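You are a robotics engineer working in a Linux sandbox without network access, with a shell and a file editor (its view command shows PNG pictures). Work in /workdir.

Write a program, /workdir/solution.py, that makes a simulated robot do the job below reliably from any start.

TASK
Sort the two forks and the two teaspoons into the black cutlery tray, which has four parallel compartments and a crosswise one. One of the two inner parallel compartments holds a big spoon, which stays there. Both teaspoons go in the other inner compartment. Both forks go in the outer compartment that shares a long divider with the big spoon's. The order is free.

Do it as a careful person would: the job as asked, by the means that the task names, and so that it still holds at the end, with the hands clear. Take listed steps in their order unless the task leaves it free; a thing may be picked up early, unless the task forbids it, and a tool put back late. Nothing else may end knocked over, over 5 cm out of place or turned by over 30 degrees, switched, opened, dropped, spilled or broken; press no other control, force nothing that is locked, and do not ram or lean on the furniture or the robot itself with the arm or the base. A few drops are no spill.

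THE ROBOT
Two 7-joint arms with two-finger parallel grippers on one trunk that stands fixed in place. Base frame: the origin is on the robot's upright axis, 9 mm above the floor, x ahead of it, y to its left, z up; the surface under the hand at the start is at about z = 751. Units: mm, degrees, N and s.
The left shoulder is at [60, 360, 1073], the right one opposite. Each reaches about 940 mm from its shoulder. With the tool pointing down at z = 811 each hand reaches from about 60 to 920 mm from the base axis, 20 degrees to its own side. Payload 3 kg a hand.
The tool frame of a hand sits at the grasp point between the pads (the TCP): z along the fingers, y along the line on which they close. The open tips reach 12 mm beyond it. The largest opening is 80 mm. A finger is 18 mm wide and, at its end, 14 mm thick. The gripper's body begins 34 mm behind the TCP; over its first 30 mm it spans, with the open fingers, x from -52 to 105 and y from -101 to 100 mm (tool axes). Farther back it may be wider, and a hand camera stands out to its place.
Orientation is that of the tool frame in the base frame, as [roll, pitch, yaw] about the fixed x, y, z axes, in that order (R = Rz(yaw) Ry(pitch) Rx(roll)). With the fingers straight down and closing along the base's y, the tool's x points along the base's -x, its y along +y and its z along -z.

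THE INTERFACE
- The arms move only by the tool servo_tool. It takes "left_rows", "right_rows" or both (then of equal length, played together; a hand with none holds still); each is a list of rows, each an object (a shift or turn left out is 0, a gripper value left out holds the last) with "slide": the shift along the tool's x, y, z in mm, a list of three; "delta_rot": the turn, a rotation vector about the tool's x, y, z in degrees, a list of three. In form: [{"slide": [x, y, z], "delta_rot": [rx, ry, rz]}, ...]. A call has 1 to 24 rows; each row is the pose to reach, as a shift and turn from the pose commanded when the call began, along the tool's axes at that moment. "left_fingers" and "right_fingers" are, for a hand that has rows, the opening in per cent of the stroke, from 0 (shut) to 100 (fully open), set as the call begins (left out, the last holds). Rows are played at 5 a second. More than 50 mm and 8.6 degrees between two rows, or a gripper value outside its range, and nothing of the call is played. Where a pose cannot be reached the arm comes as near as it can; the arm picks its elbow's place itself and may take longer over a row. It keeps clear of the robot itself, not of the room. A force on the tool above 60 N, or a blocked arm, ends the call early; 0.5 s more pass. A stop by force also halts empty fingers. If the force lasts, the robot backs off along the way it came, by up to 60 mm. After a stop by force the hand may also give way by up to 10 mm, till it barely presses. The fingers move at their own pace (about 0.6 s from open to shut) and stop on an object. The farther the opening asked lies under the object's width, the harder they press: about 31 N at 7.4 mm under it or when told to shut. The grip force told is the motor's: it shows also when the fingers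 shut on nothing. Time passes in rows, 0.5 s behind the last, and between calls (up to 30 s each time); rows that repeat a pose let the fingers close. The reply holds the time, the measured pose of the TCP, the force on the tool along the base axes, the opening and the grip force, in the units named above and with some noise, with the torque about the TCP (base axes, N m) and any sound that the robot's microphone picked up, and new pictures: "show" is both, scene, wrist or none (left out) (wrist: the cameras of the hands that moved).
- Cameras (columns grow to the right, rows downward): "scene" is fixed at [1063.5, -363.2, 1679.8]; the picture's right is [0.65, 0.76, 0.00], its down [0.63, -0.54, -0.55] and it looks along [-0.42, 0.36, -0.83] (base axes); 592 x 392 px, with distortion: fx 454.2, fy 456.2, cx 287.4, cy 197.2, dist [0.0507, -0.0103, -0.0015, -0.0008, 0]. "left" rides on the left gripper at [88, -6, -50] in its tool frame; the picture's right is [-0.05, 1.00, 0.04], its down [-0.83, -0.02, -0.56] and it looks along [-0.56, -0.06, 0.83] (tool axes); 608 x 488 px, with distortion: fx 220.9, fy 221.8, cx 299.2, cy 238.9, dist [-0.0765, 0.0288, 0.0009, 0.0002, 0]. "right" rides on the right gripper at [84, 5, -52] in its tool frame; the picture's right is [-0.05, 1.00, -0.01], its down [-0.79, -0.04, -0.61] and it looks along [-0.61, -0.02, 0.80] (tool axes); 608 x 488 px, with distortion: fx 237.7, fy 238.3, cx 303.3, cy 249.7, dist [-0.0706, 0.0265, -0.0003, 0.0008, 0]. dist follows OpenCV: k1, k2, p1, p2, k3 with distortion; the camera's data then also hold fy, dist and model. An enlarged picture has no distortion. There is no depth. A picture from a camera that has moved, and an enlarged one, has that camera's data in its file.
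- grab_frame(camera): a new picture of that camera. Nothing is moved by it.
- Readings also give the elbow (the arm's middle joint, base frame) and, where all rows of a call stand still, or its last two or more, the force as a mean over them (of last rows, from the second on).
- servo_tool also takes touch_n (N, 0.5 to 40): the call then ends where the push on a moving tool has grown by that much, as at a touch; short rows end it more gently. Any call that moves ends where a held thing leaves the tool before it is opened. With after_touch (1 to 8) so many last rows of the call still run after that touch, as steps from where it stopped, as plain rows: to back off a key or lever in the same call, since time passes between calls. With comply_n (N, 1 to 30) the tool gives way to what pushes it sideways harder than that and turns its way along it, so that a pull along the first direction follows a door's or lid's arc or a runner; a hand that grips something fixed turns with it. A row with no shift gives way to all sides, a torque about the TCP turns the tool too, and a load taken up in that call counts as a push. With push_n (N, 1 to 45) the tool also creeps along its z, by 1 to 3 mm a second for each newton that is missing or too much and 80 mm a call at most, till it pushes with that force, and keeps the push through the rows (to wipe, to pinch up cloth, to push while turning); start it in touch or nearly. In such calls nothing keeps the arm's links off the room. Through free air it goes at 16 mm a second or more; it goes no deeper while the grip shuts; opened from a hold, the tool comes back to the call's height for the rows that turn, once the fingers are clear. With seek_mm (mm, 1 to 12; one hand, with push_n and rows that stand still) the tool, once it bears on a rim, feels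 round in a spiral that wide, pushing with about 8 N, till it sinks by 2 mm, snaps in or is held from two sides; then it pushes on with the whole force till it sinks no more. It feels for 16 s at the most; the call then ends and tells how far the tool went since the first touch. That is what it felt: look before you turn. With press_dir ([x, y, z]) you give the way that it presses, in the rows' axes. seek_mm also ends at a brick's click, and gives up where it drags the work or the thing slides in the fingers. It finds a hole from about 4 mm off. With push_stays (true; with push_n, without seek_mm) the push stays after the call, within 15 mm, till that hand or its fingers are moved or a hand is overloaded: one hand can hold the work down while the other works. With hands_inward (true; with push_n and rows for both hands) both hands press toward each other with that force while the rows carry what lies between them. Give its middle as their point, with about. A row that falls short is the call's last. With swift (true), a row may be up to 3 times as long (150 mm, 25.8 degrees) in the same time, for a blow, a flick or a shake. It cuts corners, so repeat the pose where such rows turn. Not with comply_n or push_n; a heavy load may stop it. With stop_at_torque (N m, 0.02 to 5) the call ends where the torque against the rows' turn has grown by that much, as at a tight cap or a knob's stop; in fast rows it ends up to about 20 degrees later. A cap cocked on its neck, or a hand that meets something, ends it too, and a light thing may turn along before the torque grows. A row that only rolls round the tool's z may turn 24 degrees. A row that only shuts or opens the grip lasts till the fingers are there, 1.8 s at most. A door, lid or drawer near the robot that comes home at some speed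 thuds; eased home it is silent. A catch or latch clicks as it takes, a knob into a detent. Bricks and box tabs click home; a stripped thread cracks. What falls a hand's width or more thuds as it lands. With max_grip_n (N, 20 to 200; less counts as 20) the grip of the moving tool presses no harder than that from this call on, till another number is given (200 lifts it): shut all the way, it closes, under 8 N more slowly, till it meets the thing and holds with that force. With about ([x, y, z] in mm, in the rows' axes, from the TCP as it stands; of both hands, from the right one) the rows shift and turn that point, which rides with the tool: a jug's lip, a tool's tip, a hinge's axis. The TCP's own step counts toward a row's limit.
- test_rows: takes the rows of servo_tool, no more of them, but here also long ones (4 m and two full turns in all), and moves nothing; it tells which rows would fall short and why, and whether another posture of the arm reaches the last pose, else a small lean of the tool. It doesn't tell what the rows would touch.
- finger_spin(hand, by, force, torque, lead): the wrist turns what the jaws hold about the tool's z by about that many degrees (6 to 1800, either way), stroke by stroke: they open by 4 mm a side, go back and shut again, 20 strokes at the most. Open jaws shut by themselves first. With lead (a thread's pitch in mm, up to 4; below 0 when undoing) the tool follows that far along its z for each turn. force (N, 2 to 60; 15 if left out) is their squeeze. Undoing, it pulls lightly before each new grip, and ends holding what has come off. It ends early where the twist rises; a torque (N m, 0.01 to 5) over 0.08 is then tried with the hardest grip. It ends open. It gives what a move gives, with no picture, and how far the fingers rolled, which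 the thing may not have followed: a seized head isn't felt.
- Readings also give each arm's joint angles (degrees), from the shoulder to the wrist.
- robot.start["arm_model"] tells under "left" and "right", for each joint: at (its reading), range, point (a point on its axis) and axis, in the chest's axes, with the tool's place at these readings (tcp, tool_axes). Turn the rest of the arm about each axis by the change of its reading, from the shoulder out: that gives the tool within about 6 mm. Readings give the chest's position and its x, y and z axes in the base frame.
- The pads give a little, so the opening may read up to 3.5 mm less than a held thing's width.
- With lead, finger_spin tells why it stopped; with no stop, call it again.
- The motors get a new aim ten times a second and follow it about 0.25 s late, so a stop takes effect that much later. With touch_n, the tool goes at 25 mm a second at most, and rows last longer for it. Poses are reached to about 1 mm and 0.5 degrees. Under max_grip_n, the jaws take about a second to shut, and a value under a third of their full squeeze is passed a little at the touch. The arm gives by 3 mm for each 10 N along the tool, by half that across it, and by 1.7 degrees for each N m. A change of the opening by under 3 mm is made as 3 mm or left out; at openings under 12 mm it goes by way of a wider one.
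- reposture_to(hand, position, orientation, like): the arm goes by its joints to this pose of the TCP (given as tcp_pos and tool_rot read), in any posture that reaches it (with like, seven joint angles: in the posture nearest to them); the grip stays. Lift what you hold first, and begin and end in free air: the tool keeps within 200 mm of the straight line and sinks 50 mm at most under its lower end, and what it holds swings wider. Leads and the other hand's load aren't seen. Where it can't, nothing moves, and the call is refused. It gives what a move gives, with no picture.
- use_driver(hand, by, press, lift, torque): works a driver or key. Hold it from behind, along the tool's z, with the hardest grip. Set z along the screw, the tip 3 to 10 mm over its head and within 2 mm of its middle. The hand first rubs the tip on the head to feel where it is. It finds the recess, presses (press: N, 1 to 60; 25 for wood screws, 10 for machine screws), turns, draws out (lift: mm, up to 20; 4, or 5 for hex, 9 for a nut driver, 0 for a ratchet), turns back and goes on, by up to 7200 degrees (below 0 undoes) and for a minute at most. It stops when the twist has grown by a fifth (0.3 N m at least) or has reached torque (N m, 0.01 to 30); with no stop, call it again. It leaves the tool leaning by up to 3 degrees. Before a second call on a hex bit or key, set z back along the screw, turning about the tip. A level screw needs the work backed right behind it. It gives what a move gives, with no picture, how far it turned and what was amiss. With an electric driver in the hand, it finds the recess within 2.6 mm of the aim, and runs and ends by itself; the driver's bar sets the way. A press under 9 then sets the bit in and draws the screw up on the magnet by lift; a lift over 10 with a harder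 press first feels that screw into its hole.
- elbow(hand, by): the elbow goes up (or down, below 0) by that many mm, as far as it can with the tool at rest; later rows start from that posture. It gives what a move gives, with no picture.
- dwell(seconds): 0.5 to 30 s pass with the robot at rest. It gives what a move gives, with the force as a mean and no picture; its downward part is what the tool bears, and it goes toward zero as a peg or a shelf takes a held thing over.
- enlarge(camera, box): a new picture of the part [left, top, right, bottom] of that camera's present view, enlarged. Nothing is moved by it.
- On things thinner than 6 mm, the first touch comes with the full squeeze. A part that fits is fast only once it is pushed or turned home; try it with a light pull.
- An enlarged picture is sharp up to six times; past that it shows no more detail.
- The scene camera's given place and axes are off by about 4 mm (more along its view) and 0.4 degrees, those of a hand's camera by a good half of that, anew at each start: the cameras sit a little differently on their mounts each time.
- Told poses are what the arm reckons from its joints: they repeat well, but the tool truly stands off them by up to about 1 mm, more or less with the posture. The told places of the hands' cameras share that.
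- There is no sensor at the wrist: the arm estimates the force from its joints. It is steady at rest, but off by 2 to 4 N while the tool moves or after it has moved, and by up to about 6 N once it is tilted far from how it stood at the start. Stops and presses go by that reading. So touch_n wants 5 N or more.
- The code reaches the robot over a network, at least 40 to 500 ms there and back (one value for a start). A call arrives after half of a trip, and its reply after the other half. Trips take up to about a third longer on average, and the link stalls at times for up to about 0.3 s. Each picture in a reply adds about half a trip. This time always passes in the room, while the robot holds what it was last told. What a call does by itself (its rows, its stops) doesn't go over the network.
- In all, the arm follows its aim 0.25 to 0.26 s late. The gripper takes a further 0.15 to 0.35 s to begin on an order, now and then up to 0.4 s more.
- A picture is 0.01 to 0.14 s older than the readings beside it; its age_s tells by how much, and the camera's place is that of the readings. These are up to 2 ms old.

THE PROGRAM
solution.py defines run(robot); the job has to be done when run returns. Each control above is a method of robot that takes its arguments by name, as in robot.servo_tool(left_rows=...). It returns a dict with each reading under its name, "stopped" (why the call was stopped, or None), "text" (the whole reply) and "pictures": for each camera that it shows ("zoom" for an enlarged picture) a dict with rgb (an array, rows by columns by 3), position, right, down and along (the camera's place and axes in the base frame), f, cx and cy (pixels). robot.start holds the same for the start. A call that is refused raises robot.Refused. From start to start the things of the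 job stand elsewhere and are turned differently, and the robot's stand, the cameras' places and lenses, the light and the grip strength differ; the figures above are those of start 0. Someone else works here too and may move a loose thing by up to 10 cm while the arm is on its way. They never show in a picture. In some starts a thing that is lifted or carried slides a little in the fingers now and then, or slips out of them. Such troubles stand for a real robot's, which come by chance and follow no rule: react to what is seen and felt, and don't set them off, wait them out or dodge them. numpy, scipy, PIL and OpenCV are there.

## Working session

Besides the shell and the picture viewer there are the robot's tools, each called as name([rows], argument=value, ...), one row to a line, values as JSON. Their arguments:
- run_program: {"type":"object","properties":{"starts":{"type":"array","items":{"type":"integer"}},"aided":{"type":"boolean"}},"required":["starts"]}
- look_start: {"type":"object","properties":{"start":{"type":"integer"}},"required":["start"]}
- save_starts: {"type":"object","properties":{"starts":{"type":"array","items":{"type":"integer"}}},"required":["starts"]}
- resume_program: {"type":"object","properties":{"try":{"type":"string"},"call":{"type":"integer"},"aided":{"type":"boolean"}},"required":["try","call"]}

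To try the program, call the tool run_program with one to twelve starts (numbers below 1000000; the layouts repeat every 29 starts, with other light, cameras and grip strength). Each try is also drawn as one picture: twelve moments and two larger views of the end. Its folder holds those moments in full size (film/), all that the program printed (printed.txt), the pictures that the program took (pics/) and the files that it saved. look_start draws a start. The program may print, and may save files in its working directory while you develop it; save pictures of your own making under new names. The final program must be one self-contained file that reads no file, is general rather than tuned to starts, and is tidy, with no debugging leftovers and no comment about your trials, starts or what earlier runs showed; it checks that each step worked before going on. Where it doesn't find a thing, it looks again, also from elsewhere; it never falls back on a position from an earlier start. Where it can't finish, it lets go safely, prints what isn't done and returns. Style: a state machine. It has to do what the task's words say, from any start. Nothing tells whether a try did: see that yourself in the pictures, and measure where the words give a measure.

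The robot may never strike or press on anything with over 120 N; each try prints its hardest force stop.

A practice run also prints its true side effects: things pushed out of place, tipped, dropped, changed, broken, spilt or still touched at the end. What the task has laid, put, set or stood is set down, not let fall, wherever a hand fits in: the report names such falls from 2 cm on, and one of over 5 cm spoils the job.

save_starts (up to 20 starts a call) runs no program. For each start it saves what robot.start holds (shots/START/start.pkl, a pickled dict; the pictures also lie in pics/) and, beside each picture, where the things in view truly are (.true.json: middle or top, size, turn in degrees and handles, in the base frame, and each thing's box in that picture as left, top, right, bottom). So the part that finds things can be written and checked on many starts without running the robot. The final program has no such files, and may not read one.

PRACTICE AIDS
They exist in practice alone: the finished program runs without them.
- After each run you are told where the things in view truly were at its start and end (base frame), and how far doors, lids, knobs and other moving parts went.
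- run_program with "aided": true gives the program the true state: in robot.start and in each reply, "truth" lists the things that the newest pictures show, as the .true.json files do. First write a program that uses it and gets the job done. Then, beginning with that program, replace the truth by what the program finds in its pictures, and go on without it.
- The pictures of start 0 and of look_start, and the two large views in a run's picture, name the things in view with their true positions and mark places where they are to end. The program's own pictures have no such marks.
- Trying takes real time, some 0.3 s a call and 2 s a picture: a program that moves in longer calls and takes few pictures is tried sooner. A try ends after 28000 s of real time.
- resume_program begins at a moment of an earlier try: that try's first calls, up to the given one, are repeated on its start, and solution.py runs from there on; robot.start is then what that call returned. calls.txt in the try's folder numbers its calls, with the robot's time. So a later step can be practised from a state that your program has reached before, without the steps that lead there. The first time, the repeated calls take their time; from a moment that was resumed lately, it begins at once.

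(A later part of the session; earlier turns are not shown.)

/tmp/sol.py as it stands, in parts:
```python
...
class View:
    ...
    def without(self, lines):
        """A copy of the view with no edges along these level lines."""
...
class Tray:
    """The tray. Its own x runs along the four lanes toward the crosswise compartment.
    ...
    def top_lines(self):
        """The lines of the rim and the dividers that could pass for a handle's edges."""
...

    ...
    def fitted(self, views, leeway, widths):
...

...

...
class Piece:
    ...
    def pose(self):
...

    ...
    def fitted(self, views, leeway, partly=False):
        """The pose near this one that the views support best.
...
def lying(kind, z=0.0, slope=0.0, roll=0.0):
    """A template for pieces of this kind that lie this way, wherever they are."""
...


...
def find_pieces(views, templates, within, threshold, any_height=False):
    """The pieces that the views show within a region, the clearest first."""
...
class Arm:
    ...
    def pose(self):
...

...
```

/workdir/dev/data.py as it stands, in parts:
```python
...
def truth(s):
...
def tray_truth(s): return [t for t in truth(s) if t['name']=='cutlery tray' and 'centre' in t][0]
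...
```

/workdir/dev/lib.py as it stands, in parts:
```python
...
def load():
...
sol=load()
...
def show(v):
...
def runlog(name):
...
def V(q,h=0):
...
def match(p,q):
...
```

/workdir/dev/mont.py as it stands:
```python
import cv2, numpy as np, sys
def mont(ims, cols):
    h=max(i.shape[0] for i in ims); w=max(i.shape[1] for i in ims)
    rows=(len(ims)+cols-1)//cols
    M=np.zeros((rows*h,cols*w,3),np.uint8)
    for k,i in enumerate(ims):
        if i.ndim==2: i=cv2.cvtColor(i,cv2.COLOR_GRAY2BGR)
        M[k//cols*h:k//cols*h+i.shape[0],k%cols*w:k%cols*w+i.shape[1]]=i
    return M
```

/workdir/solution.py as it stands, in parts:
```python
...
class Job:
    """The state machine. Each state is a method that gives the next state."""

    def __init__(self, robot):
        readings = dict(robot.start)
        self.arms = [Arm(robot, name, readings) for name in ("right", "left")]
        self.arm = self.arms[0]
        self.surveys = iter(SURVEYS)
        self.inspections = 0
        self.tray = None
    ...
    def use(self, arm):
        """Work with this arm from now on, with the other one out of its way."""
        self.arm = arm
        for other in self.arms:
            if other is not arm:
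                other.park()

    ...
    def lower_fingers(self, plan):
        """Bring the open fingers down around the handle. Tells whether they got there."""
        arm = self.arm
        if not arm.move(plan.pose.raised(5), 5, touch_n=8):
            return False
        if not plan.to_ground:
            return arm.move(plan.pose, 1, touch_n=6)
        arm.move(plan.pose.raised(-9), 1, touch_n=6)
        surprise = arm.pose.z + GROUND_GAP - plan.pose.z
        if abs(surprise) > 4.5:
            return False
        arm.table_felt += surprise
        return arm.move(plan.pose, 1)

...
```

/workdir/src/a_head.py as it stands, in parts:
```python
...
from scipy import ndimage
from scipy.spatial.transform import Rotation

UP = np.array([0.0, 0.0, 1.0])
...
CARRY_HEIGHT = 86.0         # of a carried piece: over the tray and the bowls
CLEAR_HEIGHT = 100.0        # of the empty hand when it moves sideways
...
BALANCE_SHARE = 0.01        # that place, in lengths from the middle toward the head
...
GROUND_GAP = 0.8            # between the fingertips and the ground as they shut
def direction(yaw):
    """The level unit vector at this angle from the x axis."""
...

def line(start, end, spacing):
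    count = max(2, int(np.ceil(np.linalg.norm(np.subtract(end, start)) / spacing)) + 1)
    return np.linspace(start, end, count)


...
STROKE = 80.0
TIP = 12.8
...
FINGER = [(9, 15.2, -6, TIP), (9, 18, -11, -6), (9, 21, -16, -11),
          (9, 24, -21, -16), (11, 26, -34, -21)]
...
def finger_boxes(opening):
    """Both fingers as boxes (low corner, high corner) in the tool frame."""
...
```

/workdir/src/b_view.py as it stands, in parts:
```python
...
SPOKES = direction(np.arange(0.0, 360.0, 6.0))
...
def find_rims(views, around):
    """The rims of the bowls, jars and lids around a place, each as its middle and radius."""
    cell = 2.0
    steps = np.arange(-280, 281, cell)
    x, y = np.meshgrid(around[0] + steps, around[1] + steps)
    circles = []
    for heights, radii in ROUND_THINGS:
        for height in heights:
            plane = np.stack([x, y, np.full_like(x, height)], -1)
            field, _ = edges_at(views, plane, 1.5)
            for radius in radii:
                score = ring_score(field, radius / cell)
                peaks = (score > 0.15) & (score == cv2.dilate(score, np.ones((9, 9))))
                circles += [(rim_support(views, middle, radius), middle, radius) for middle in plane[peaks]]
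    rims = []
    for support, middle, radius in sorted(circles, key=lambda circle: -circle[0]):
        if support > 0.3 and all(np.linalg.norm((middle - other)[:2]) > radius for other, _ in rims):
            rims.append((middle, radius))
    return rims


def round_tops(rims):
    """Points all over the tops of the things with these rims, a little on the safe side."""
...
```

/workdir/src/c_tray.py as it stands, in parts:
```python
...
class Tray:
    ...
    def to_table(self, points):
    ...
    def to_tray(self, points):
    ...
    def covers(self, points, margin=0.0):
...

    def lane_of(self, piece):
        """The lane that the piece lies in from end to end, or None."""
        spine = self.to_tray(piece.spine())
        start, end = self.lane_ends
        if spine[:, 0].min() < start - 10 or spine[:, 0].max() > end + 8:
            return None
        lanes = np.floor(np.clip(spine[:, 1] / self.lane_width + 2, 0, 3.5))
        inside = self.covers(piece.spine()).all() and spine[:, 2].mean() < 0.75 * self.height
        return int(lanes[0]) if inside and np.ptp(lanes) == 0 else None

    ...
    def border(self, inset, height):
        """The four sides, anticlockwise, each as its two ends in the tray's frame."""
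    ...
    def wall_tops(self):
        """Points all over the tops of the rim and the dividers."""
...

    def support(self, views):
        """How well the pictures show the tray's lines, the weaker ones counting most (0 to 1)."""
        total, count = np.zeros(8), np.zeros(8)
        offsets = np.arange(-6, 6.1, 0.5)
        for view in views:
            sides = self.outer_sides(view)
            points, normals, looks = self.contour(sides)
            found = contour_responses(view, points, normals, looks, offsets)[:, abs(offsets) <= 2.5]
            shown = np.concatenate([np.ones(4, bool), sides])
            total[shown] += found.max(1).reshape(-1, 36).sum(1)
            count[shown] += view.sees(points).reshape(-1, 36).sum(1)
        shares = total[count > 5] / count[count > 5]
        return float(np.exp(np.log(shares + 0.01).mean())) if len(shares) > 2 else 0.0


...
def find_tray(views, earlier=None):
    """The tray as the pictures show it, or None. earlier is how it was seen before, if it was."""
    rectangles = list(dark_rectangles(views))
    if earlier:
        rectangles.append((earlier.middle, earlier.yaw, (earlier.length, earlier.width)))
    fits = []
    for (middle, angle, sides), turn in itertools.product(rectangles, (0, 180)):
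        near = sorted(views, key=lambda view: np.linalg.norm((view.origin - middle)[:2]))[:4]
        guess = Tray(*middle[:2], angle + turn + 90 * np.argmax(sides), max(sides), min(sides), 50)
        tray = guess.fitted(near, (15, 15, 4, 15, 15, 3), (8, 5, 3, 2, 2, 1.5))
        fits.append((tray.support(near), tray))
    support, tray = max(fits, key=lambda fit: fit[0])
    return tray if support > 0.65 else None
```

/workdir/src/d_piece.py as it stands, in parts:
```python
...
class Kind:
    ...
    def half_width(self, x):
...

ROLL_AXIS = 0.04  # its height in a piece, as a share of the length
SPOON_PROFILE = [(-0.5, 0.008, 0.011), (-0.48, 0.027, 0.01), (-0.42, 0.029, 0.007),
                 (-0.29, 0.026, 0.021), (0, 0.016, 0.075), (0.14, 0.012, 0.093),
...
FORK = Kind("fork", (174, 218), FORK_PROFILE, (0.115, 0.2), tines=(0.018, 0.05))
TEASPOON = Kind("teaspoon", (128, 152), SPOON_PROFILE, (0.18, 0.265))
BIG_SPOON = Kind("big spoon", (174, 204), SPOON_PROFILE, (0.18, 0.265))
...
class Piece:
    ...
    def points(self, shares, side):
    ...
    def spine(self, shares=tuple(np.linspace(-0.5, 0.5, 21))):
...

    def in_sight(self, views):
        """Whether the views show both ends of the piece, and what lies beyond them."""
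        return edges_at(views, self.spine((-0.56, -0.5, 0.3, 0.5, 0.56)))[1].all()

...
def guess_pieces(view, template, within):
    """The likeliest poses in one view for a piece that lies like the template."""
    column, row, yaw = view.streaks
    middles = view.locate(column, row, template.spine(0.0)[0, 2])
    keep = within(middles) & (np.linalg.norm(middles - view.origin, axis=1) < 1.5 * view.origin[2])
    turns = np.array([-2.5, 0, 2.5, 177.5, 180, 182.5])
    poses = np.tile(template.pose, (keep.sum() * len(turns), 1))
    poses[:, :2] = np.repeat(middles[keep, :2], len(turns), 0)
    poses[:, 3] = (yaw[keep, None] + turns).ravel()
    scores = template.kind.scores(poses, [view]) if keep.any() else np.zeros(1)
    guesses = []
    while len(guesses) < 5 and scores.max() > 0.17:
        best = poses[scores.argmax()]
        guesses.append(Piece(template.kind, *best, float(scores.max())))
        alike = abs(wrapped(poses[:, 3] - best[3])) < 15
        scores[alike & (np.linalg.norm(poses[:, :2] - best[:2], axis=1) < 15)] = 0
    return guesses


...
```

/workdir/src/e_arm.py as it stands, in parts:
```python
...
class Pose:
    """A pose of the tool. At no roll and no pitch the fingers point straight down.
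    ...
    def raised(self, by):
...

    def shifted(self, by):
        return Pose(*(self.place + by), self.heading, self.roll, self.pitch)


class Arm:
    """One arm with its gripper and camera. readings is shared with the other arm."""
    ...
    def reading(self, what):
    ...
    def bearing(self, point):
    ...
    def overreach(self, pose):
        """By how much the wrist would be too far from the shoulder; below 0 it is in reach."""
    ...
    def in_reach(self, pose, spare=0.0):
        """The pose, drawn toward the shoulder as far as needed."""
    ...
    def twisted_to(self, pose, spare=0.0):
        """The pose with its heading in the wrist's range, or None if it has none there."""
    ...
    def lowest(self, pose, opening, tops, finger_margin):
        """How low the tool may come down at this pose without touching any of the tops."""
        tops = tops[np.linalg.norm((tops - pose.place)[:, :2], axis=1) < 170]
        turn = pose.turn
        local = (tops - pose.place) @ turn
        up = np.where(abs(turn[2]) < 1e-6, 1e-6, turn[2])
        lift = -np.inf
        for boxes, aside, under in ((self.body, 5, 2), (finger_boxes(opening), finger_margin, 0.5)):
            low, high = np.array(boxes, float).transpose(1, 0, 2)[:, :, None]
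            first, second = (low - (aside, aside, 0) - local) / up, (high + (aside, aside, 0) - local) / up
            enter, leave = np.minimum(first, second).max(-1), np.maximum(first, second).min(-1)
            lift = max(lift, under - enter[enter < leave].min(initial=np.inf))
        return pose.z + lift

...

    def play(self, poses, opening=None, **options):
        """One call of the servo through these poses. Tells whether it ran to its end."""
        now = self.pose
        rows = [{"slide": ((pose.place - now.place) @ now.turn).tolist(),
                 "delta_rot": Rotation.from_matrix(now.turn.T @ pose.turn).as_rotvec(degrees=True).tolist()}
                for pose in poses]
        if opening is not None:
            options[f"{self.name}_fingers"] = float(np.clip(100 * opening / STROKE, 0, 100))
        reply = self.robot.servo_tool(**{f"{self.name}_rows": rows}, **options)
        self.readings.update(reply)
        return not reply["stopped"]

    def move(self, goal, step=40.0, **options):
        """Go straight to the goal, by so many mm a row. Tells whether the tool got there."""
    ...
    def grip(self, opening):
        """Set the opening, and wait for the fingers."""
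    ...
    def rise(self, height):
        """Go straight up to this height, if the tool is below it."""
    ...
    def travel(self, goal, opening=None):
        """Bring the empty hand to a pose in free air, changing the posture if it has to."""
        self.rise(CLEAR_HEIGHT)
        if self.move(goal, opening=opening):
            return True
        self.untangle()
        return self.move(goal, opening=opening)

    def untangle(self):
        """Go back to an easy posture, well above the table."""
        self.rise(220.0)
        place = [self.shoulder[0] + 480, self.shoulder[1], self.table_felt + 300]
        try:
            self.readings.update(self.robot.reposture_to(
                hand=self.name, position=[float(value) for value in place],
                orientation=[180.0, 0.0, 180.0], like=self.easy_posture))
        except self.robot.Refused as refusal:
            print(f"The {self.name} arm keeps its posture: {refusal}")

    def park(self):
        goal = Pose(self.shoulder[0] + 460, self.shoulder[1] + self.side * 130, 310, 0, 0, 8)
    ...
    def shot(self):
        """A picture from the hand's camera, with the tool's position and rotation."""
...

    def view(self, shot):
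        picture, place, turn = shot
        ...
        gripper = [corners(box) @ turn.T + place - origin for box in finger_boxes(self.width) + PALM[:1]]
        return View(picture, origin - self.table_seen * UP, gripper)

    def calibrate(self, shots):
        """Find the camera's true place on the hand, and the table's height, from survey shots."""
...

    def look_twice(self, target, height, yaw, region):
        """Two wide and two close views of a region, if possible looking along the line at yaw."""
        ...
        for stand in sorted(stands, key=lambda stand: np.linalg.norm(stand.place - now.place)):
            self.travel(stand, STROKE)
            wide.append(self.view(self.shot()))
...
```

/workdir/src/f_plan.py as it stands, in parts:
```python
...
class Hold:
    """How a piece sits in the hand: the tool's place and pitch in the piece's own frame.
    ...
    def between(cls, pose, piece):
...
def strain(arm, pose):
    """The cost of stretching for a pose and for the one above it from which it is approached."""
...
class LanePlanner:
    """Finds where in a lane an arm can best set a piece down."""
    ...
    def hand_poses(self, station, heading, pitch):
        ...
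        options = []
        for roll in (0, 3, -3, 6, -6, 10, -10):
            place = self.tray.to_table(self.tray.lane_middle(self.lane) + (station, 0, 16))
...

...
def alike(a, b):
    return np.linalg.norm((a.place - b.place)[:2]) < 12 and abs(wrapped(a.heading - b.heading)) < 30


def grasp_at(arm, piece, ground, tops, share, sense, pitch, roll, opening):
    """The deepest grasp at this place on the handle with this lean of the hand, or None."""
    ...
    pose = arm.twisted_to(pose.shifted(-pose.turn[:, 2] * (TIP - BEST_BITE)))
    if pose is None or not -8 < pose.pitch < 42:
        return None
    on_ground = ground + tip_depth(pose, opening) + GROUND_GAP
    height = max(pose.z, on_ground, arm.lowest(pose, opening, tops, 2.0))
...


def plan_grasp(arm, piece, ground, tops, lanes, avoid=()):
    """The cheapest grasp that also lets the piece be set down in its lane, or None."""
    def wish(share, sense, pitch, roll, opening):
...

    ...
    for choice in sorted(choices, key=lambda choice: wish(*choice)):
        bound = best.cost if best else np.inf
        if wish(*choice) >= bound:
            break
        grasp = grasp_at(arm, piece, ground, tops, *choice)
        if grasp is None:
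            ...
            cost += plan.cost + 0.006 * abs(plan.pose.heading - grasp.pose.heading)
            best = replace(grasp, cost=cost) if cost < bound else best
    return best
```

View /workdir/view/a.png

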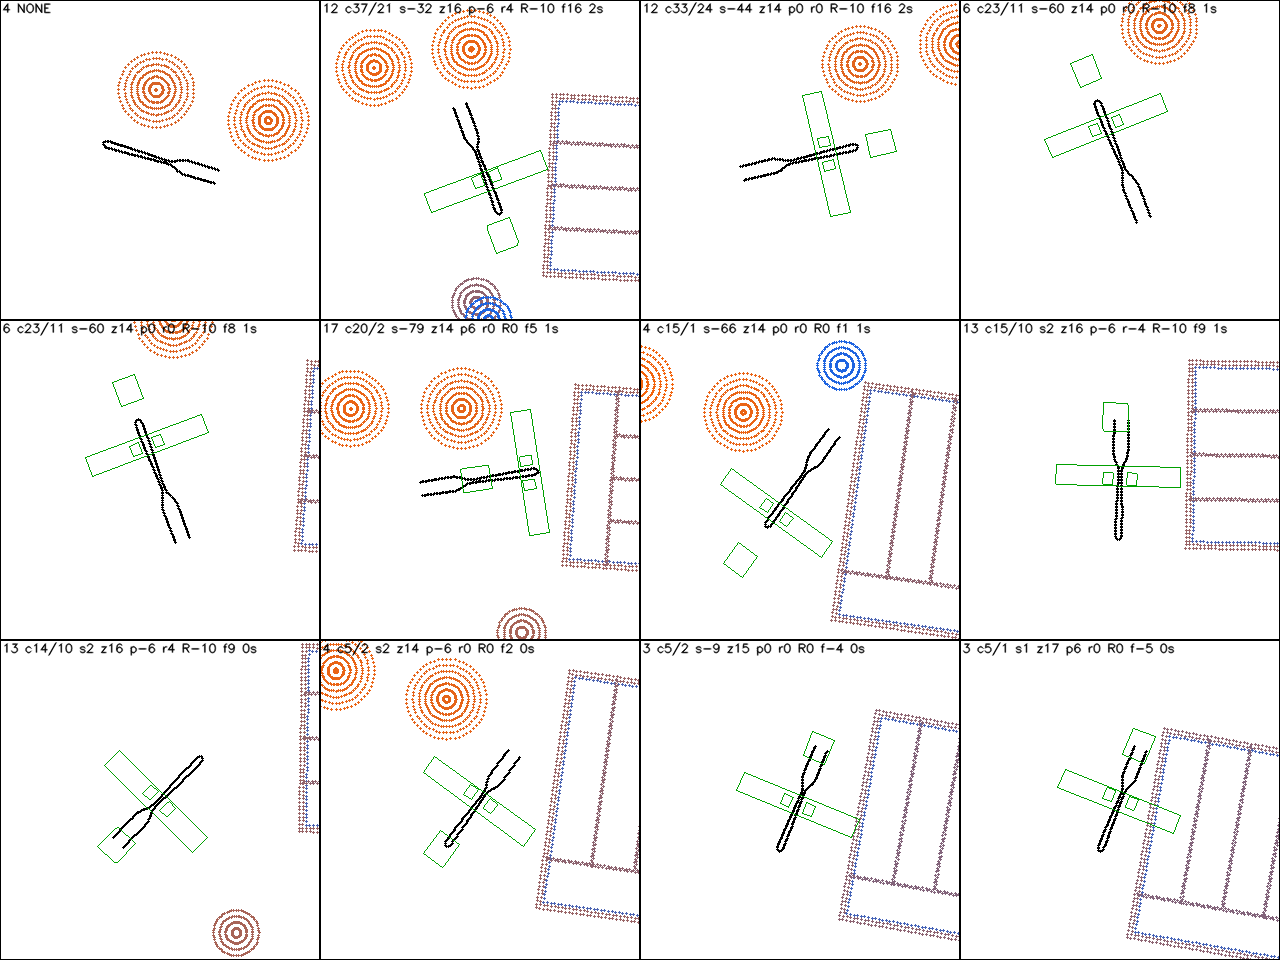

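```bash
cd /workdir/dev && export OMP_NUM_THREADS=1 OPENBLAS_NUM_THREADS=1 && python - <<'E'
from lib import *
print(sorted(set(t['tilt'] for s in range(18) for t in truth(s) if t['name'] in('fork','teaspoon','spoon'))))
print([(s,*map(int,tray_truth(s)['centre'][:2]),int(tray_truth(s)['yaw']+90)) for s in range(18)])
msgs=set(); J={'left':[],'right':[]}
for d in sorted(glob.glob('/workdir/runs/00[789]*')):
    L=runlog(os.path.basename(d)); j={h:np.array([c[2][h+'_joint angles'] for c in L['calls'] if h+'_joint angles' in c[2]]) for h in J}
    print(d[-8:],*[f"{j[h].min(0).astype(int)}{j[h].max(0).astype(int)}" for h in J])
    for c in L['calls']:
        if c[2].get('stopped'): msgs.add(c[2]['stopped'].split(': ',1)[1])
print(msgs); print(L['start']['arm_model']['left']['range'])
k=[i for i,c in enumerate(L['calls']) if 'force' in (c[2].get('stopped') or '')][0]
for c in L['calls'][k:k+2]: print(c[2]['text'])
E
```

```text
[0]
[(0, 679, -53, -2), (1, 639, -54, 91), (2, 677, 24, 176), (3, 728, 36, 170), (4, 727, 32, 172), (5, 660, 111, 83), (6, 700, -60, 266), (7, 623, 133, 96), (8, 713, 78, 188), (9, 691, 36, 178), (10, 667, 9, 1), (11, 634, 90, 10), (12, 679, -104, 267), (13, 716, 4, 269), (14, 693, -74, -7), (15, 664, -114, -7), (16, 667, 7, 185), (17, 709, -11, 86)]
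7_start0 [ -14   -7   -8   49  -37   35 -135][ 29  51  36 127   4  95  29] [ -10   -6   -6   44  -38   22 -137][ 23  56  38 129   7  93  34]
8_start1 [ -20   -7  -12   46  -29   29 -161][ 29  51  35 126   8  97  49] [-12  -9  -4  60 -26   9 -53][ 17  48  26 152   4  91  70]
_start12 [ -8 -19 -24  41 -20  24 -60][ 29  76  20 136  15  98  93] [-11 -20 -33  47 -10  11 -90][ 23  51  14 148  32  98  78]
_start13 [ -29  -13  -18   41  -17   28 -170][ 29  75  36 147   9  97  26] [ -9  -7  -7  45 -25  26 -46][ 21  59  24 126   5  97  76]
_start17 [ -9  -6  -9  46 -24  21 -57][ 29  55  21 131   6  97  26] [ -9  -6 -12  45 -16  21 -56][ 23  61  16 131  12  98  34]
8_start2 [-21 -20  -7  54  -5  64 -26][ 16  41  17 135   9  99  33] [-21 -20  -8  47 -13  70 -26][ 27  51  20 135   8  99  33]
8_start6 [ -24  -20  -18   44  -22   46 -152][ 31  75  25 137   7  98  30] [ -27  -53 -105   45  -43   31  -70][154  56  23 137   9  98  70]
_start10 [ -27   -7   -8   52  -29   23 -162][ 18  57  29 135   5  89  26] [ -27   -7   -7   72  -28   23 -170][ 16  44  28 129   7  88  25]
_start11 [ -37   -7  -17   51  -35   25 -162][ 18  59  37 140  24  89  55] [ -23   -7  -10   72  -37   31 -165][ 19  59  41 128  15  88  51]
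9_start3 [ -11  -20   -8   52  -24   35 -187][ 26  65  25 136   9  99  25] [ -30  -20  -15   41  -31   17 -182][ 25  49  31 136   8 103  25]
9_start4 [-163  -98    9   47  -53   30 -195][ 17  66 119 173  72 117  59] [ -39  -20  -13   47  -33   29 -177][ 27  52  33 135   8 102  38]
9_start5 [ -26   -7   -8   52  -34   21 -159][ 17  58  31 137   8  88  26] [ -19   -7   -9   52  -34   26 -170][ 29  53  34 127   4  88  25]
9_start7 [ -27  -14   -9   52  -25   14 -163][ 17  56  21 151   7  88  26] [  -8   -7  -11   52  -32   26 -146][ 37  51  25 130   4  89  26]
9_start8 [ -18   -7  -14   52  -25   24 -174][ 21  57  20 126   4  89  26] [ -18   -7   -8   53  -40   28 -162][ 18  58  35 126   3  90  25]
9_start9 [ -18   -7   -9   51  -29   26 -172][ 30  57  25 135  12  88  25] [ -27   -7   -7   61  -38   24 -175][ 21  46  41 129  17  88  81]
{'the held thing left the tool; the commanded pose is now the measured one', "the force on the tool changed by as much as was asked; the commanded pose now lies on the row's line, as far along as the tool got"}
[[-164.0, 164.0], [-99.0, 99.0], [-164.0, 164.0], [6.0, 174.0], [-164.0, 164.0], [-33.0, 179.0], [-209.0, 119.0]]
t: 65.4
left_tcp_pos: [647.9, 410.4, 777.3]
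left_tool_rot: [179.9, 0.1, 163.7]
left_ft_force: [-0.4, -3.1, -2.6]
left_moment: [0.41, -0.1, 0.02]
left_width: 24.3
left_finger_force: 0.0
left_joint angles: [1.9, 35.2, -6.4, 117.0, 7.7, 28.1, -26.4]
left_elbow: [308.9, 361.2, 1284.1]
right_tcp_pos: [520.6, -490.1, 1074.3]
right_tool_rot: [-179.9, -14.9, -179.9]
right_ft_force: [-0.8, -0.5, -0.5]
right_moment: [0.22, 0.0, -0.01]
right_width: 79.9
right_finger_force: 0.0
right_joint angles: [-7.1, -3.4, -7.0, 119.7, -4.2, 78.1, -12.8]
right_elbow: [122.1, -377.9, 1393.1]
left joints allow a turn about the tool's z of: [220.0, -180.0]
chest position: [0.1, -0.0, 1073.1]
chest axes: [[1.0, 0.0, 0.0], [0.0, 1.0, 0.0], [0.0, 0.0, 1.0]]
stopped in row 12 (left hand): the force on the tool changed by as much as was asked; the commanded pose now lies on the row's line, as far along as the tool got
t: 66.2
left_tcp_pos: [647.3, 409.4, 778.4]
left_tool_rot: [179.9, 0.1, 163.7]
left_ft_force: [-0.4, -2.9, -2.9]
left_moment: [0.4, -0.05, -0.09]
left_width: 24.3
left_finger_force: 0.0
left_joint angles: [2.0, 35.0, -6.4, 117.2, 7.7, 28.1, -26.3]
left_elbow: [308.9, 359.9, 1285.0]
right_tcp_pos: [520.6, -490.1, 1074.2]
right_tool_rot: [-179.9, -14.9, -179.9]
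right_ft_force: [-0.6, -0.4, -0.5]
right_moment: [0.21, 0.01, 0.0]
right_width: 79.9
right_finger_force: 0.1
right_joint angles: [-7.2, -3.4, -7.0, 119.7, -4.2, 78.1, -12.8]
right_elbow: [122.1, -377.9, 1393.1]
left joints allow a turn about the tool's z of: [220.0, -180.0]
chest position: [0.2, -0.0, 1073.1]
chest axes: [[1.0, 0.0, -0.0001], [0.0, 1.0, 0.0], [0.0001, 0.0, 1.0]]
```

```bash
cd /workdir/dev && export OMP_NUM_THREADS=1 OPENBLAS_NUM_THREADS=1 && cat > e6.py <<'E'
"thorough search on the pairs that show no piece: false scores"
from lib import *
import multiprocessing as mp
cv2.setNumThreads(1)
def templates(): return [sol.lying(k,z,s) for k in(sol.FORK,sol.TEASPOON) for z,s in((2,0),(42,0),(28,20),(28,-20))]+[sol.lying(sol.BIG_SPOON,4)]
def work(f):
    S_=pickle.load(open(f,'rb')); T=sol.Tray(*S_['tray']); out=[]
    for pr in S_['pairs']:
        if pr[0]['state']!='FINISH': continue
        Z=[V(pr[1],25),V(pr[3],25)]; W=[V(pr[0]),V(pr[2])]
        Tf=T.fitted(W+Z,(3,3,1,2,2,2),(4,2.5,1.5))
        Z=[v.without(Tf.top_lines()) for v in Z]
        for p in sol.find_pieces(Z,templates(),lambda p:np.ones(len(p),bool),0.3,True):
            if not match(p,pr[1]): out.append((round(p.score,2),S_['name'][9:],pr[1]['i'],p.kind.name,p.pose.astype(int).tolist()))
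    return out
if __name__=='__main__':
    R=sum(mp.Pool(2).map(work,sorted(glob.glob('/workdir/sets/009*.pkl'))),[])
    for r in sorted(R)[::-1][:10]: print(r)
E
time python e6.py
```

```text
(0.34, '3', 214, 'teaspoon', [999, 22, 16, -83, 2, 52, 147])
(0.33, '8', 163, 'big spoon', [994, 96, 16, -80, 16, 60, 189])
real	1m54.783s
user	2m57.187s
sys	0m34.539s
```

```bash
cd /workdir && python - <<'E'
def sub(f,a,b):
    s=open(f).read(); assert s.count(a)==1,(f,a,s.count(a)); open(f,'w').write(s.replace(a,b))
sub('src/a_head.py','from scipy.spatial.transform','from scipy.spatial import KDTree\nfrom scipy.spatial.transform')
sub('src/a_head.py','''def line(start''','''def apart(points, other):
    """The level distance between points."""
    return np.linalg.norm(np.subtract(points, other)[..., :2], axis=-1)


def line(start''')
sub('src/b_view.py','np.linalg.norm((middle - other)[:2]) > radius','apart(middle, other) > radius')
sub('src/c_tray.py','np.linalg.norm((view.origin - middle)[:2]))','apart(view.origin, middle))')
sub('src/c_tray.py','''    def lane_of(''','''    def ground(self, point):
        """The height of what lies under a point: the tray's floor or the table."""
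        return self.FLOOR if self.covers(point, -self.RIM) else 0.0

    def lane_of(''')
sub('src/c_tray.py','''    def support(self''','''    def adjusted(self, views):
        """The tray, shifted by the little that makes it agree with these views."""
        return self.fitted(views, (3, 3, 1, 1, 1, 1), (4, 2.5, 1.5))

    def support(self''')
sub('src/d_piece.py','np.linalg.norm(poses[:, :2] - best[:2], axis=1) < 15','apart(poses, best) < 15')
sub('src/d_piece.py','''    def in_sight(''','''    def shifted(self, by):
        return replace(self, x=self.x + by[0], y=self.y + by[1])

    def in_sight(''')
open('src/d_piece.py','a').write('''
def find_on_table(views, tray, within, threshold):
    """The forks and teaspoons that lie flat on the table within a region."""
    return find_pieces(views, [lying(FORK), lying(TEASPOON)],
                       lambda points: within(points) & ~tray.covers(points), threshold)


def find_anyhow(views, tray, within):
    """The pieces within a region, be they in the tray, across its walls or leaning on them."""
    lines = tray.adjusted(views).top_lines()
    templates = [lying(kind, z, slope) for kind in (FORK, TEASPOON)
                 for z, slope in ((Tray.FLOOR, 0), (42, 0), (28, 20), (28, -20))]
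    return find_pieces([view.without(lines) for view in views], templates + [lying(BIG_SPOON, Tray.FLOOR)],
                       within, SURE_SCORE, any_height=True)

''')
sub('src/d_piece.py','''ROLL_AXIS = 0.04  # its height in a piece, as a share of the length
''','''LEAD_SCORE = 0.3   # from here on, what looks like a piece from afar is worth a closer look
SURE_SCORE = 0.41  # from here on, what looks like a piece from close by is one
ROLL_AXIS = 0.04   # its height in a piece, as a share of the length
''')
f='src/e_arm.py'
sub(f,'tops[np.linalg.norm((tops - pose.place)[:, :2], axis=1) < 170]','tops[apart(tops, pose.place) < 170]')
sub(f,'''        """How low the tool may come down at this pose without touching any of the tops."""''',
'''        """How low the tool may come down at this pose and shut without touching any of the tops."""''')
sub(f,'''        for boxes, aside, under in ((self.body, 5, 2), (finger_boxes(opening), finger_margin, 0.5)):''',
'''        jaws = [((low[0], -high[1], low[2]), high) for low, high in finger_boxes(opening)[::2]]
        for boxes, aside, under in ((self.body, 5, 2), (jaws, finger_margin, 0.5)):''')
sub(f,'''        reply = self.robot.servo_tool(**{f"{self.name}_rows": rows}, **options)
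        self.readings.update(reply)
        return not reply["stopped"]
''','''        return self.order(self.robot.servo_tool, **{f"{self.name}_rows": rows}, **options)
''')
sub(f,'''    def play(self''','''    def order(self, control, **arguments):
        """Call a control that moves the arm. Tells whether it ran to its end."""
        try:
            reply = control(**arguments)
        except self.robot.Refused as refusal:
            print(f"A move of the {self.name} arm was refused: {refusal}")
            return False
        self.readings.update(reply)
        return not reply["stopped"]

    def play(self''')
sub(f,'''        """One call of the servo through these poses. Tells whether it ran to its end."""''','''        """One call of the servo through these poses."""''')
sub(f,'''        try:
            self.readings.update(self.robot.reposture_to(
                hand=self.name, position=[float(value) for value in place],
                orientation=[180.0, 0.0, 180.0], like=self.easy_posture))
        except self.robot.Refused as refusal:
            print(f"The {self.name} arm keeps its posture: {refusal}")
''','''        self.order(self.robot.reposture_to, hand=self.name, position=[float(value) for value in place],
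                   orientation=[180.0, 0.0, 180.0], like=self.easy_posture)
''')
sub(f,'''        """Bring the empty hand to a pose in free air, changing the posture if it has to."""
        self.rise(CLEAR_HEIGHT)
        if self.move(goal, opening=opening):
''','''        """Bring the hand to a pose in free air, changing the posture if it has to."""
        self.rise(CLEAR_HEIGHT)
        contorted = abs(np.subtract(self.reading("joint angles"), self.easy_posture)[:3:2]).max() > 75
        if not contorted and self.move(goal, opening=opening):
''')
sub(f,'''    def view(self, shot):''','''    def view(self, shot, height=0.0):''')
sub(f,'origin - self.table_seen * UP, gripper)','origin - self.table_seen * UP, gripper, height)')
sub(f,'''    def look_twice(self, target, height, yaw, region):''','''    def look_twice(self, target, height, yaw, region, opening=STROKE):''')
sub(f,'self.travel(stand, STROKE)','self.travel(stand, opening)')

f='src/f_plan.py'
sub(f,'for roll in (0, 3, -3, 6, -6, 10, -10):','for roll in (0, 3, -3, 6, -6, 8, -8, 10, -10, 13, -13, 17, -17):')
sub(f,'return np.linalg.norm((a.place - b.place)[:2]) < 12','return apart(a.place, b.place) < 12')
sub(f,'def grasp_at(arm, piece, ground, tops,','def grasp_at(arm, piece, tray, tops,')
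sub(f,'''    if pose is None or not -8 < pose.pitch < 42:
        return None
    on_ground = ground + tip''','''    if pose is None or not -8 < pose.pitch < 42 or arm.overreach(pose) > 5:
        return None
    on_ground = tray.ground(handle) + tip''')
sub(f,'''def plan_grasp(arm, piece, ground, tops, lanes, avoid=()):
    """The cheapest grasp that also lets the piece be set down in its lane, or None."""''',
'''def plan_grasp(lanes, piece, tops, avoid, bound):
    """The cheapest grasp under the bound that also lets the piece be set down in the lane, or None."""''')
sub(f,'''        bound = best.cost if best else np.inf
''','')
sub(f,'grasp_at(arm, piece, ground, tops, *choice)','grasp_at(lanes.arm, piece, lanes.tray, tops, *choice)')
sub(f,'''            best = replace(grasp, cost=cost) if cost < bound else best
    return best
''','''            if cost < bound:
                best, bound = replace(grasp, cost=cost), cost
    return best


def way_into_the_open(arm, piece, tray, tops):
    """The shift that gives a piece's handle the most room without taking it off the table."""
    walls = KDTree(tops[tops[:, 2] > piece.z + 3, :2])
    outline, handle = piece.outline(), piece.spine(BALANCE_SHARE)[0]
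    outline = outline[outline[:, 2] < outline[:, 2].min() + 22]
    on_table = np.vstack([handle + 3 * SPOKES, tray.to_table(tray.border(Tray.WALL, 0)[:, 0])])
    table = cv2.convexHull(on_table[:, :2].astype(np.float32))

    def room(points):
        return np.min(walls.query(points[..., :2])[0])

    def free(shift):
        return (room(outline + shift) > min(room(outline), 5) - 1.5
                and cv2.pointPolygonTest(table, tuple((handle + shift)[:2]), False) > 0)

    def merit(shift):
        stretch = max(arm.overreach(Pose(*(handle + shift), 0)) + 25, 0)
        return min(room(handle + shift), 115) - stretch - 0.15 * np.linalg.norm(shift)

    shifts = [shift for way in SPOKES for shift in itertools.takewhile(free, np.outer(range(3, 91, 3), way))]
    return max([np.zeros(3), *shifts], key=merit)


def plan_slide(arm, piece, tray, tops):
    """Where the shut fingertips can press on a hemmed-in piece, and the shift that frees it; or None."""
    shift = way_into_the_open(arm, piece, tray, tops)
    if not shift.any():
        return None
    for pitch, share, turn in itertools.product((0, 12, 24, 36), (0, -0.15, 0.33, -0.35), range(0, 360, 15)):
        pose = Pose(*piece.spine(share)[0], arm.bearing(piece.middle) + turn, 0, pitch)
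        pose = arm.twisted_to(pose.shifted(-pose.turn @ (-FINGER[0][0] * np.sign(pitch), 0, TIP)), 10)
        if pose and all(arm.lowest(step, 0, tops, 1.5) < step.z - 3 and np.isfinite(strain(arm, step))
                        for step in (pose, pose.shifted(shift / 2), pose.shifted(shift))):
            return pose, shift
    return None
''')
E
cat > src/g_job.py <<'E'

# -------------------------------------------------------------------- the job

class State(Enum):
    SURVEY = auto()       # look over the whole table
    CHECK_TRAY = auto()   # see what lies where in the tray
    CHOOSE = auto()       # pick the next piece to go for
    INSPECT = auto()      # measure it and its surroundings from close by
    PLAN = auto()         # choose the arm, the grasp and the lane
    SLIDE = auto()        # draw a hemmed-in piece into the open
    APPROACH = auto()     # go over the piece and see that it is still there
    GRASP = auto()
    CARRY = auto()
    AIM = auto()          # see that the lane is under the piece
    REFIND_TRAY = auto()  # it isn't: look for the tray, with the piece in the hand
    SET_DOWN = auto()
    LOST = auto()         # the piece has left the fingers
    PUT_BACK = auto()     # the piece can't be set down as it is held
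    FINISH = auto()
    END = auto()


# Where a hand looks from (x, and y toward its own side) in the rounds of the search.
SURVEYS = [[(620, 80), (520, 220), (690, 330), (520, 490)],
           [(740, 60), (440, 140), (780, 300), (440, 400), (680, 560), (520, 490)],
           [(520, 30), (800, 180), (600, 280), (770, 480), (560, 640), (520, 490)]]
PIECES_OF_A_KIND = 2
MOST_SURVEYS = 5
MOST_INSPECTIONS = 45
MOST_CARRIES = 4      # with one grasp
RELAY_COST = 22.0     # of going by way of the spare lane, to take a new grasp there
OTHER_ARM_COST = 4.0


class Job:
    """The state machine. Each state is a method that gives the next state."""

    def __init__(self, robot):
        readings = dict(robot.start)
        self.arms = [Arm(robot, name, readings) for name in ("right", "left")]
        self.arm = self.arms[0]
        self.surveys = self.inspections = self.misses = self.carries = 0
        self.tray = None
        self.lanes = {}                          # where each kind belongs
        self.sorted = {FORK: [], TEASPOON: []}   # the pieces that lie there
        self.in_tray = []                        # the pieces last seen in or on the tray
        self.strays = []                         # those of them that are still to be put right
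        self.leads = []                          # what may be pieces on the table
        self.dismissed = []                      # where a close look found nothing
        self.loose = set()                       # kinds of which a piece was let go outside its lane
        self.failures = []                       # poses at which a grasp or a set-down failed
        self.odd_width = np.inf                  # of the last grip, if it didn't suit the handle
        self.piece = self.tops = self.lane = self.hold = None
        self.grasp_plan = self.slide_plan = self.set_down_plan = None

    def step(self, state):
        return getattr(self, state.name.lower())()

    def use(self, arm):
        """Work with this arm from now on, with the other one out of its way."""
        self.arm = arm
        for other in self.arms:
            if other is not arm:
                other.park()

    def nearest_arm(self, point):
        return min(self.arms, key=lambda arm: apart(arm.shoulder, point))

    def workspace(self, points):
        """Which of the points lie ahead of the robot and within an arm's length."""
        return (points[..., 0] > 380) & np.any([apart(points, arm.shoulder) < 930 for arm in self.arms], 0)

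    def missing(self, kind):
        return max(PIECES_OF_A_KIND - len(self.sorted[kind]), 0)

    def astray(self, piece):
        """Whether this is a fork or teaspoon outside its lane, and not the big spoon mistaken for one."""
        return (piece.kind in self.sorted and self.tray.lane_of(piece) != self.lanes[piece.kind]
                and not any(other.kind is BIG_SPOON and apart(piece.spine((0, 0.35)), other.spine((0, 0.35))).max() < 10
                            for other in self.in_tray))

    def lane_planner(self, arm, lane):
        mates = [piece for piece in self.in_tray if self.tray.lane_of(piece) == lane]
        return LanePlanner(arm, self.tray, lane, mates[0].yaw if mates else None)

    def holding(self):
        return self.arm.width > 1.2

    # Finding things.

    def survey(self):
        if self.surveys == MOST_SURVEYS:
            return State.FINISH
        views = []
        for arm in self.arms:
            self.use(arm)
            shots = []
            for x, y in SURVEYS[self.surveys % len(SURVEYS)]:
                arm.travel(arm.in_reach(Pose(x, arm.side * y, 320, 0, 0, 15), 15), STROKE)
                shots.append(arm.shot())
            arm.calibrate(shots)
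            views += [arm.view(shot) for shot in shots]
        threshold = LEAD_SCORE - 0.025 * self.surveys
        self.surveys += 1
        self.tray = find_tray(views, self.tray) or self.tray
        if self.tray is None:
            return State.SURVEY
        self.leads, self.dismissed = find_on_table(views, self.tray, self.workspace, threshold), []
        return State.CHECK_TRAY

    def look_at_tray(self, opening):
        """Find the tray anew from above. Gives close views of it, or None if it doesn't show."""
        tray = self.tray
        for turn in (0, 90):
            wide, close = self.arm.look_twice(tray.middle, 330, tray.yaw + turn, tray.wall_tops(), opening)
            found = find_tray(wide + close, tray)
            if found and apart(found.middle, tray.middle) < 15:
                self.tray = found
                return close
            self.tray = tray = found or tray
        return None

    def check_tray(self):
        self.use(self.arm)
        views = self.look_at_tray(STROKE)
        if views is None:
            return State.SURVEY
        pieces = find_anyhow(views, self.tray, lambda points: self.tray.covers(points, 20))
        big_spoons = [piece for piece in pieces + self.in_tray
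                      if piece.kind is BIG_SPOON and self.tray.lane_of(piece) in (1, 2)]
        if not self.lanes:
            if not big_spoons:
                return State.SURVEY
            lane = self.tray.lane_of(big_spoons[0])
            self.lanes = {TEASPOON: 3 - lane, FORK: 0 if lane == 1 else 3}
        self.in_tray = [piece for piece in pieces if piece.kind is not BIG_SPOON] + big_spoons[:1]
        self.strays = [piece for piece in pieces if self.astray(piece)]
        for kind in self.sorted:
            self.recount(kind, [piece for piece in pieces if piece.kind is kind])
        return State.CHOOSE

    def recount(self, kind, seen):
        """Bring the count of a kind's sorted pieces into line with those seen in the tray.

        One piece may hide another that it lies on, so seeing fewer proves nothing.
        """
        home = [piece for piece in seen if self.tray.lane_of(piece) == self.lanes[kind]]
        if len(home) > len(self.sorted[kind]) and (kind in self.loose or not self.sorted[kind]):
            self.sorted[kind] = home
            self.loose.discard(kind)
        elif self.sorted[kind] and not seen:
            self.sorted[kind].pop()
            self.loose.add(kind)

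    def choose(self):
        if self.strays:
            self.piece = self.strays.pop(0)
        elif not any(map(self.missing, self.sorted)):
            return State.FINISH
        elif not self.leads:
            return State.SURVEY
        else:
            self.piece = max(self.leads, key=lambda lead: lead.score + bool(self.missing(lead.kind))
                             + 0.15 * (self.nearest_arm(lead.middle) is self.arm))
            self.leads.remove(self.piece)
        return State.INSPECT

    def inspect(self):
        if self.inspections == MOST_INSPECTIONS:
            return State.FINISH
        self.inspections += 1
        lead = self.piece
        self.use(self.nearest_arm(lead.middle))
        wide, close = self.arm.look_twice(lead.middle, 280, lead.yaw + 40 * (self.surveys - 1),
                                          lead.middle + (lead.length / 2 + 50) * SPOKES)
        nearby = find_on_table(wide, self.tray, lambda points: (apart(points, lead.middle) < 260)
                               & self.workspace(points), LEAD_SCORE)
        piece = self.measure(lead, close)
        if piece is None:
            self.dismissed.append(lead.middle)
            known = self.dismissed + [other.middle for other in self.leads]
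            self.leads += [other for other in nearby
                           if apart(other.middle, lead.middle) < 160 and apart(known, other.middle).min() > 25]
            return State.CHOOSE
        self.piece = piece
        self.leads = [other for other in self.leads if apart(other.middle, piece.middle) > 30]
        others = [other for other in nearby if apart(other.middle, piece.middle) > 25]
        others += [other for other in self.in_tray
                   if other.kind is not piece.kind or apart(other.middle, piece.middle) > 25]
        self.tops = np.vstack([self.tray.wall_tops(), *round_tops(find_rims(wide, piece.middle)),
                               *(other.outline() for other in others)])
        return State.PLAN

    def measure(self, lead, views):
        """The piece to be sorted that close views show at about the lead's place, or None."""
        def within(points):
            return apart(points, lead.middle) < 60

        for piece in find_on_table(views, self.tray, within, SURE_SCORE):
            flat = replace(piece, z=0, slope=0, roll=0).fitted(views, (4, 1, 0.5, 1, 0, 0, 6))
            if flat.score > max(piece.score - 0.06, SURE_SCORE):
                return flat
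        return next(filter(self.astray, find_anyhow(views, self.tray, within)), None)

    # Taking a piece.

    def plan(self):
        piece, home = self.piece, self.lanes[self.piece.kind]
        spare = 3 - self.lanes[FORK]
        lanes = [(home, 0.0)]
        if self.tray.lane_of(piece) != spare:
            onward = [self.lane_planner(arm, home).best(piece, Hold(0, 16, 0, 1)) for arm in self.arms]
            lanes += [(spare, RELAY_COST + min((plan.cost for plan in onward if plan), default=np.inf))]
        best, bound = None, np.inf
        arms = sorted(self.arms, key=lambda arm: arm is not self.arm)
        for (lane, extra), arm in itertools.product(lanes, arms):
            extra += OTHER_ARM_COST * (arm is not self.arm)
            grasp = plan_grasp(self.lane_planner(arm, lane), piece, self.tops, self.failures, bound - extra)
            if grasp:
                best, bound = (arm, lane, grasp), grasp.cost + extra
        if best is None or self.misses >= 3:
            self.misses = 0
            self.slide_plan = plan_slide(self.arm, piece, self.tray, self.tops)
            if self.slide_plan:
                return State.SLIDE
        if best is None:
            return State.CHOOSE
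        arm, self.lane, self.grasp_plan = best
        self.use(arm)
        return State.APPROACH

    def slide(self):
        arm, (pose, shift) = self.arm, self.slide_plan
        if arm.travel(replace(pose, z=CLEAR_HEIGHT), 0) and arm.move(pose.raised(12), 5, touch_n=8):
            arm.move(pose.raised(-10), 1.2, touch_n=6)
            if arm.move(arm.pose.shifted(shift), 4, push_n=7, press_dir=(-UP @ pose.turn).tolist()):
                self.piece = self.piece.shifted(shift)
        return State.CHECK_TRAY if self.tray.covers(self.piece.middle) else State.INSPECT

    def approach(self):
        arm, plan = self.arm, self.grasp_plan
        if not arm.travel(replace(plan.pose, z=CLEAR_HEIGHT + max(self.piece.z, 0)), plan.opening):
            self.failures.append(plan.pose)
            return State.INSPECT
        view = arm.view(arm.shot(), self.piece.z)
        seen = self.piece.fitted([view], (2, 2, 0.5, 1, 0, 0, 0), partly=True)
        return State.GRASP if seen.score > LEAD_SCORE else self.missed()

    def grasp(self):
        arm, plan, piece = self.arm, self.grasp_plan, self.piece
        if not self.lower_fingers(plan):
            return self.missed()
        arm.grip(0)
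        self.hold = Hold.between(arm.pose, piece)
        if not self.grip_suits():
            arm.grip(max(plan.opening, arm.width + 4))
            return self.missed()
        if self.tray.covers(piece.middle) and self.sorted[piece.kind] and piece.kind not in self.loose:
            self.sorted[piece.kind].pop()
        self.loose.discard(piece.kind)
        self.misses = self.carries = 0
        return State.CARRY

    def missed(self):
        self.misses += 1
        self.failures.append(self.grasp_plan.pose)
        return State.INSPECT

    def lower_fingers(self, plan):
        """Bring the open fingers down around the handle. Tells whether they got there."""
        arm = self.arm
        if not arm.move(plan.pose.raised(5), 5, touch_n=8):
            return False
        if not plan.to_ground:
            return arm.move(plan.pose, 1, touch_n=6) or (arm.pose.z < plan.pose.z + 2.5
                                                         and arm.move(arm.pose.raised(GROUND_GAP), 1))
        arm.move(plan.pose.raised(-9), 1, touch_n=6)
        surprise = arm.pose.z + GROUND_GAP - plan.pose.z
        if abs(surprise) > 4.5:
            return False
        arm.table_felt += surprise
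        return arm.move(plan.pose, 1)

    def grip_suits(self):
        """Whether the fingers stopped at the handle's width, or twice running at the same other one."""
        piece, width = self.piece, self.arm.width
        expected = 2 * piece.length * piece.kind.half_width(self.hold.along / piece.length)
        least = expected * abs(np.cos(np.radians(piece.roll))) - 2.5
        suits = self.holding() and width < 15 and (least < width < expected + 3 or abs(width - self.odd_width) < 2)
        self.odd_width = np.inf if suits else width
        return suits

    # Putting it away.

    @property
    def carry_height(self):
        droop = abs(np.sin(np.radians(self.piece.slope))) * (self.piece.length / 2 + abs(self.hold.along))
        return CARRY_HEIGHT + self.hold.above + droop

    def carry(self):
        arm = self.arm
        self.carries += 1
        plan = self.set_down_plan = self.lane_planner(arm, self.lane).best(self.piece, self.hold, self.failures)
        if plan is None or self.carries > MOST_CARRIES:
            return State.PUT_BACK
        arrived = (arm.rise(self.carry_height) and self.holding()
                   and arm.move(replace(plan.pose, z=self.carry_height), 30))
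        if not self.holding():
            return State.LOST
        if not arrived:
            self.failures.append(plan.pose)
            return State.CARRY
        return State.AIM if self.carries == 1 else State.SET_DOWN

    def aim(self):
        views = [self.arm.view(self.arm.shot())]
        seen, place = self.tray.adjusted(views), self.set_down_plan.pose.place
        along, across, _ = abs(seen.to_tray(place) - self.tray.to_tray(place))
        return State.SET_DOWN if seen.support(views) > 0.35 and along < 8 and across < 3 else State.REFIND_TRAY

    def refind_tray(self):
        self.arm.rise(self.carry_height)
        found = self.look_at_tray(None)
        if not self.holding():
            return State.LOST
        return State.CARRY if found else State.PUT_BACK

    def set_down(self):
        arm, plan, kind = self.arm, self.set_down_plan, self.piece.kind
        bottom = replace(plan.pose, z=max(plan.pose.z - 3, plan.lowest))
        slow_from = max(plan.pose.z + 16, bottom.z + 3)
        if arm.move(replace(bottom, z=slow_from), 4, touch_n=7):
            arm.move(bottom, 1.2, touch_n=6)
        if not self.holding():
            return State.LOST
        if arm.pose.z > slow_from + 3:
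            self.failures.append(plan.pose)
            return State.REFIND_TRAY
        arm.grip(max(arm.width + 6, 12.5))
        arm.rise(CLEAR_HEIGHT)
        if self.lane == self.lanes[kind]:
            self.sorted[kind].append(plan.piece)
        else:
            self.loose.add(kind)
        return State.CHECK_TRAY

    def lost(self):
        pose = self.arm.pose
        yaw = pose.heading - 90 * (1 + self.hold.sense)
        x, y, _ = pose.place - self.hold.along * direction(yaw)
        self.leads.append(replace(self.piece, x=x, y=y, z=0, yaw=yaw))
        self.loose.add(self.piece.kind)
        return State.CHECK_TRAY if self.tray.covers((x, y, 0), 20) else State.CHOOSE

    def put_back(self):
        arm, plan = self.arm, self.grasp_plan
        if apart(arm.pose.place, plan.pose.place) > 3:
            arm.rise(self.carry_height)
            arm.move(replace(plan.pose, z=self.carry_height), 30)
        arm.move(replace(arm.pose, z=plan.pose.z), 3, touch_n=7)
        if not self.holding():
            return State.LOST
        arm.grip(plan.opening)
        self.loose.add(self.piece.kind)
        return self.missed()

    def finish(self):
        for arm in self.arms:
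            arm.park()
        for kind in self.sorted:
            left = max(self.missing(kind), sum(piece.kind is kind and self.astray(piece) for piece in self.in_tray))
            if left:
                print(f"Not done: {left} {kind.name}(s) not sorted into the tray.")
        return State.END


def run(robot):
    job = Job(robot)
    state = State.SURVEY
    while state is not State.END:
        state = job.step(state)
E
tail -c 200 src/f_plan.py | cat -A | tail -4; head -c 100 src/e_arm.py | cat -A | head -3; grep -n -B4 "def find_on_table" src/d_piece.py
```

```text
            return pose, shift$
    return None$
$
$
# ------------------------------------------------------------------- the arms$
$
@dataclass(frozen=Tr235-    return pieces
236-
237-
238-
239:def find_on_table(views, tray, within, threshold):
```

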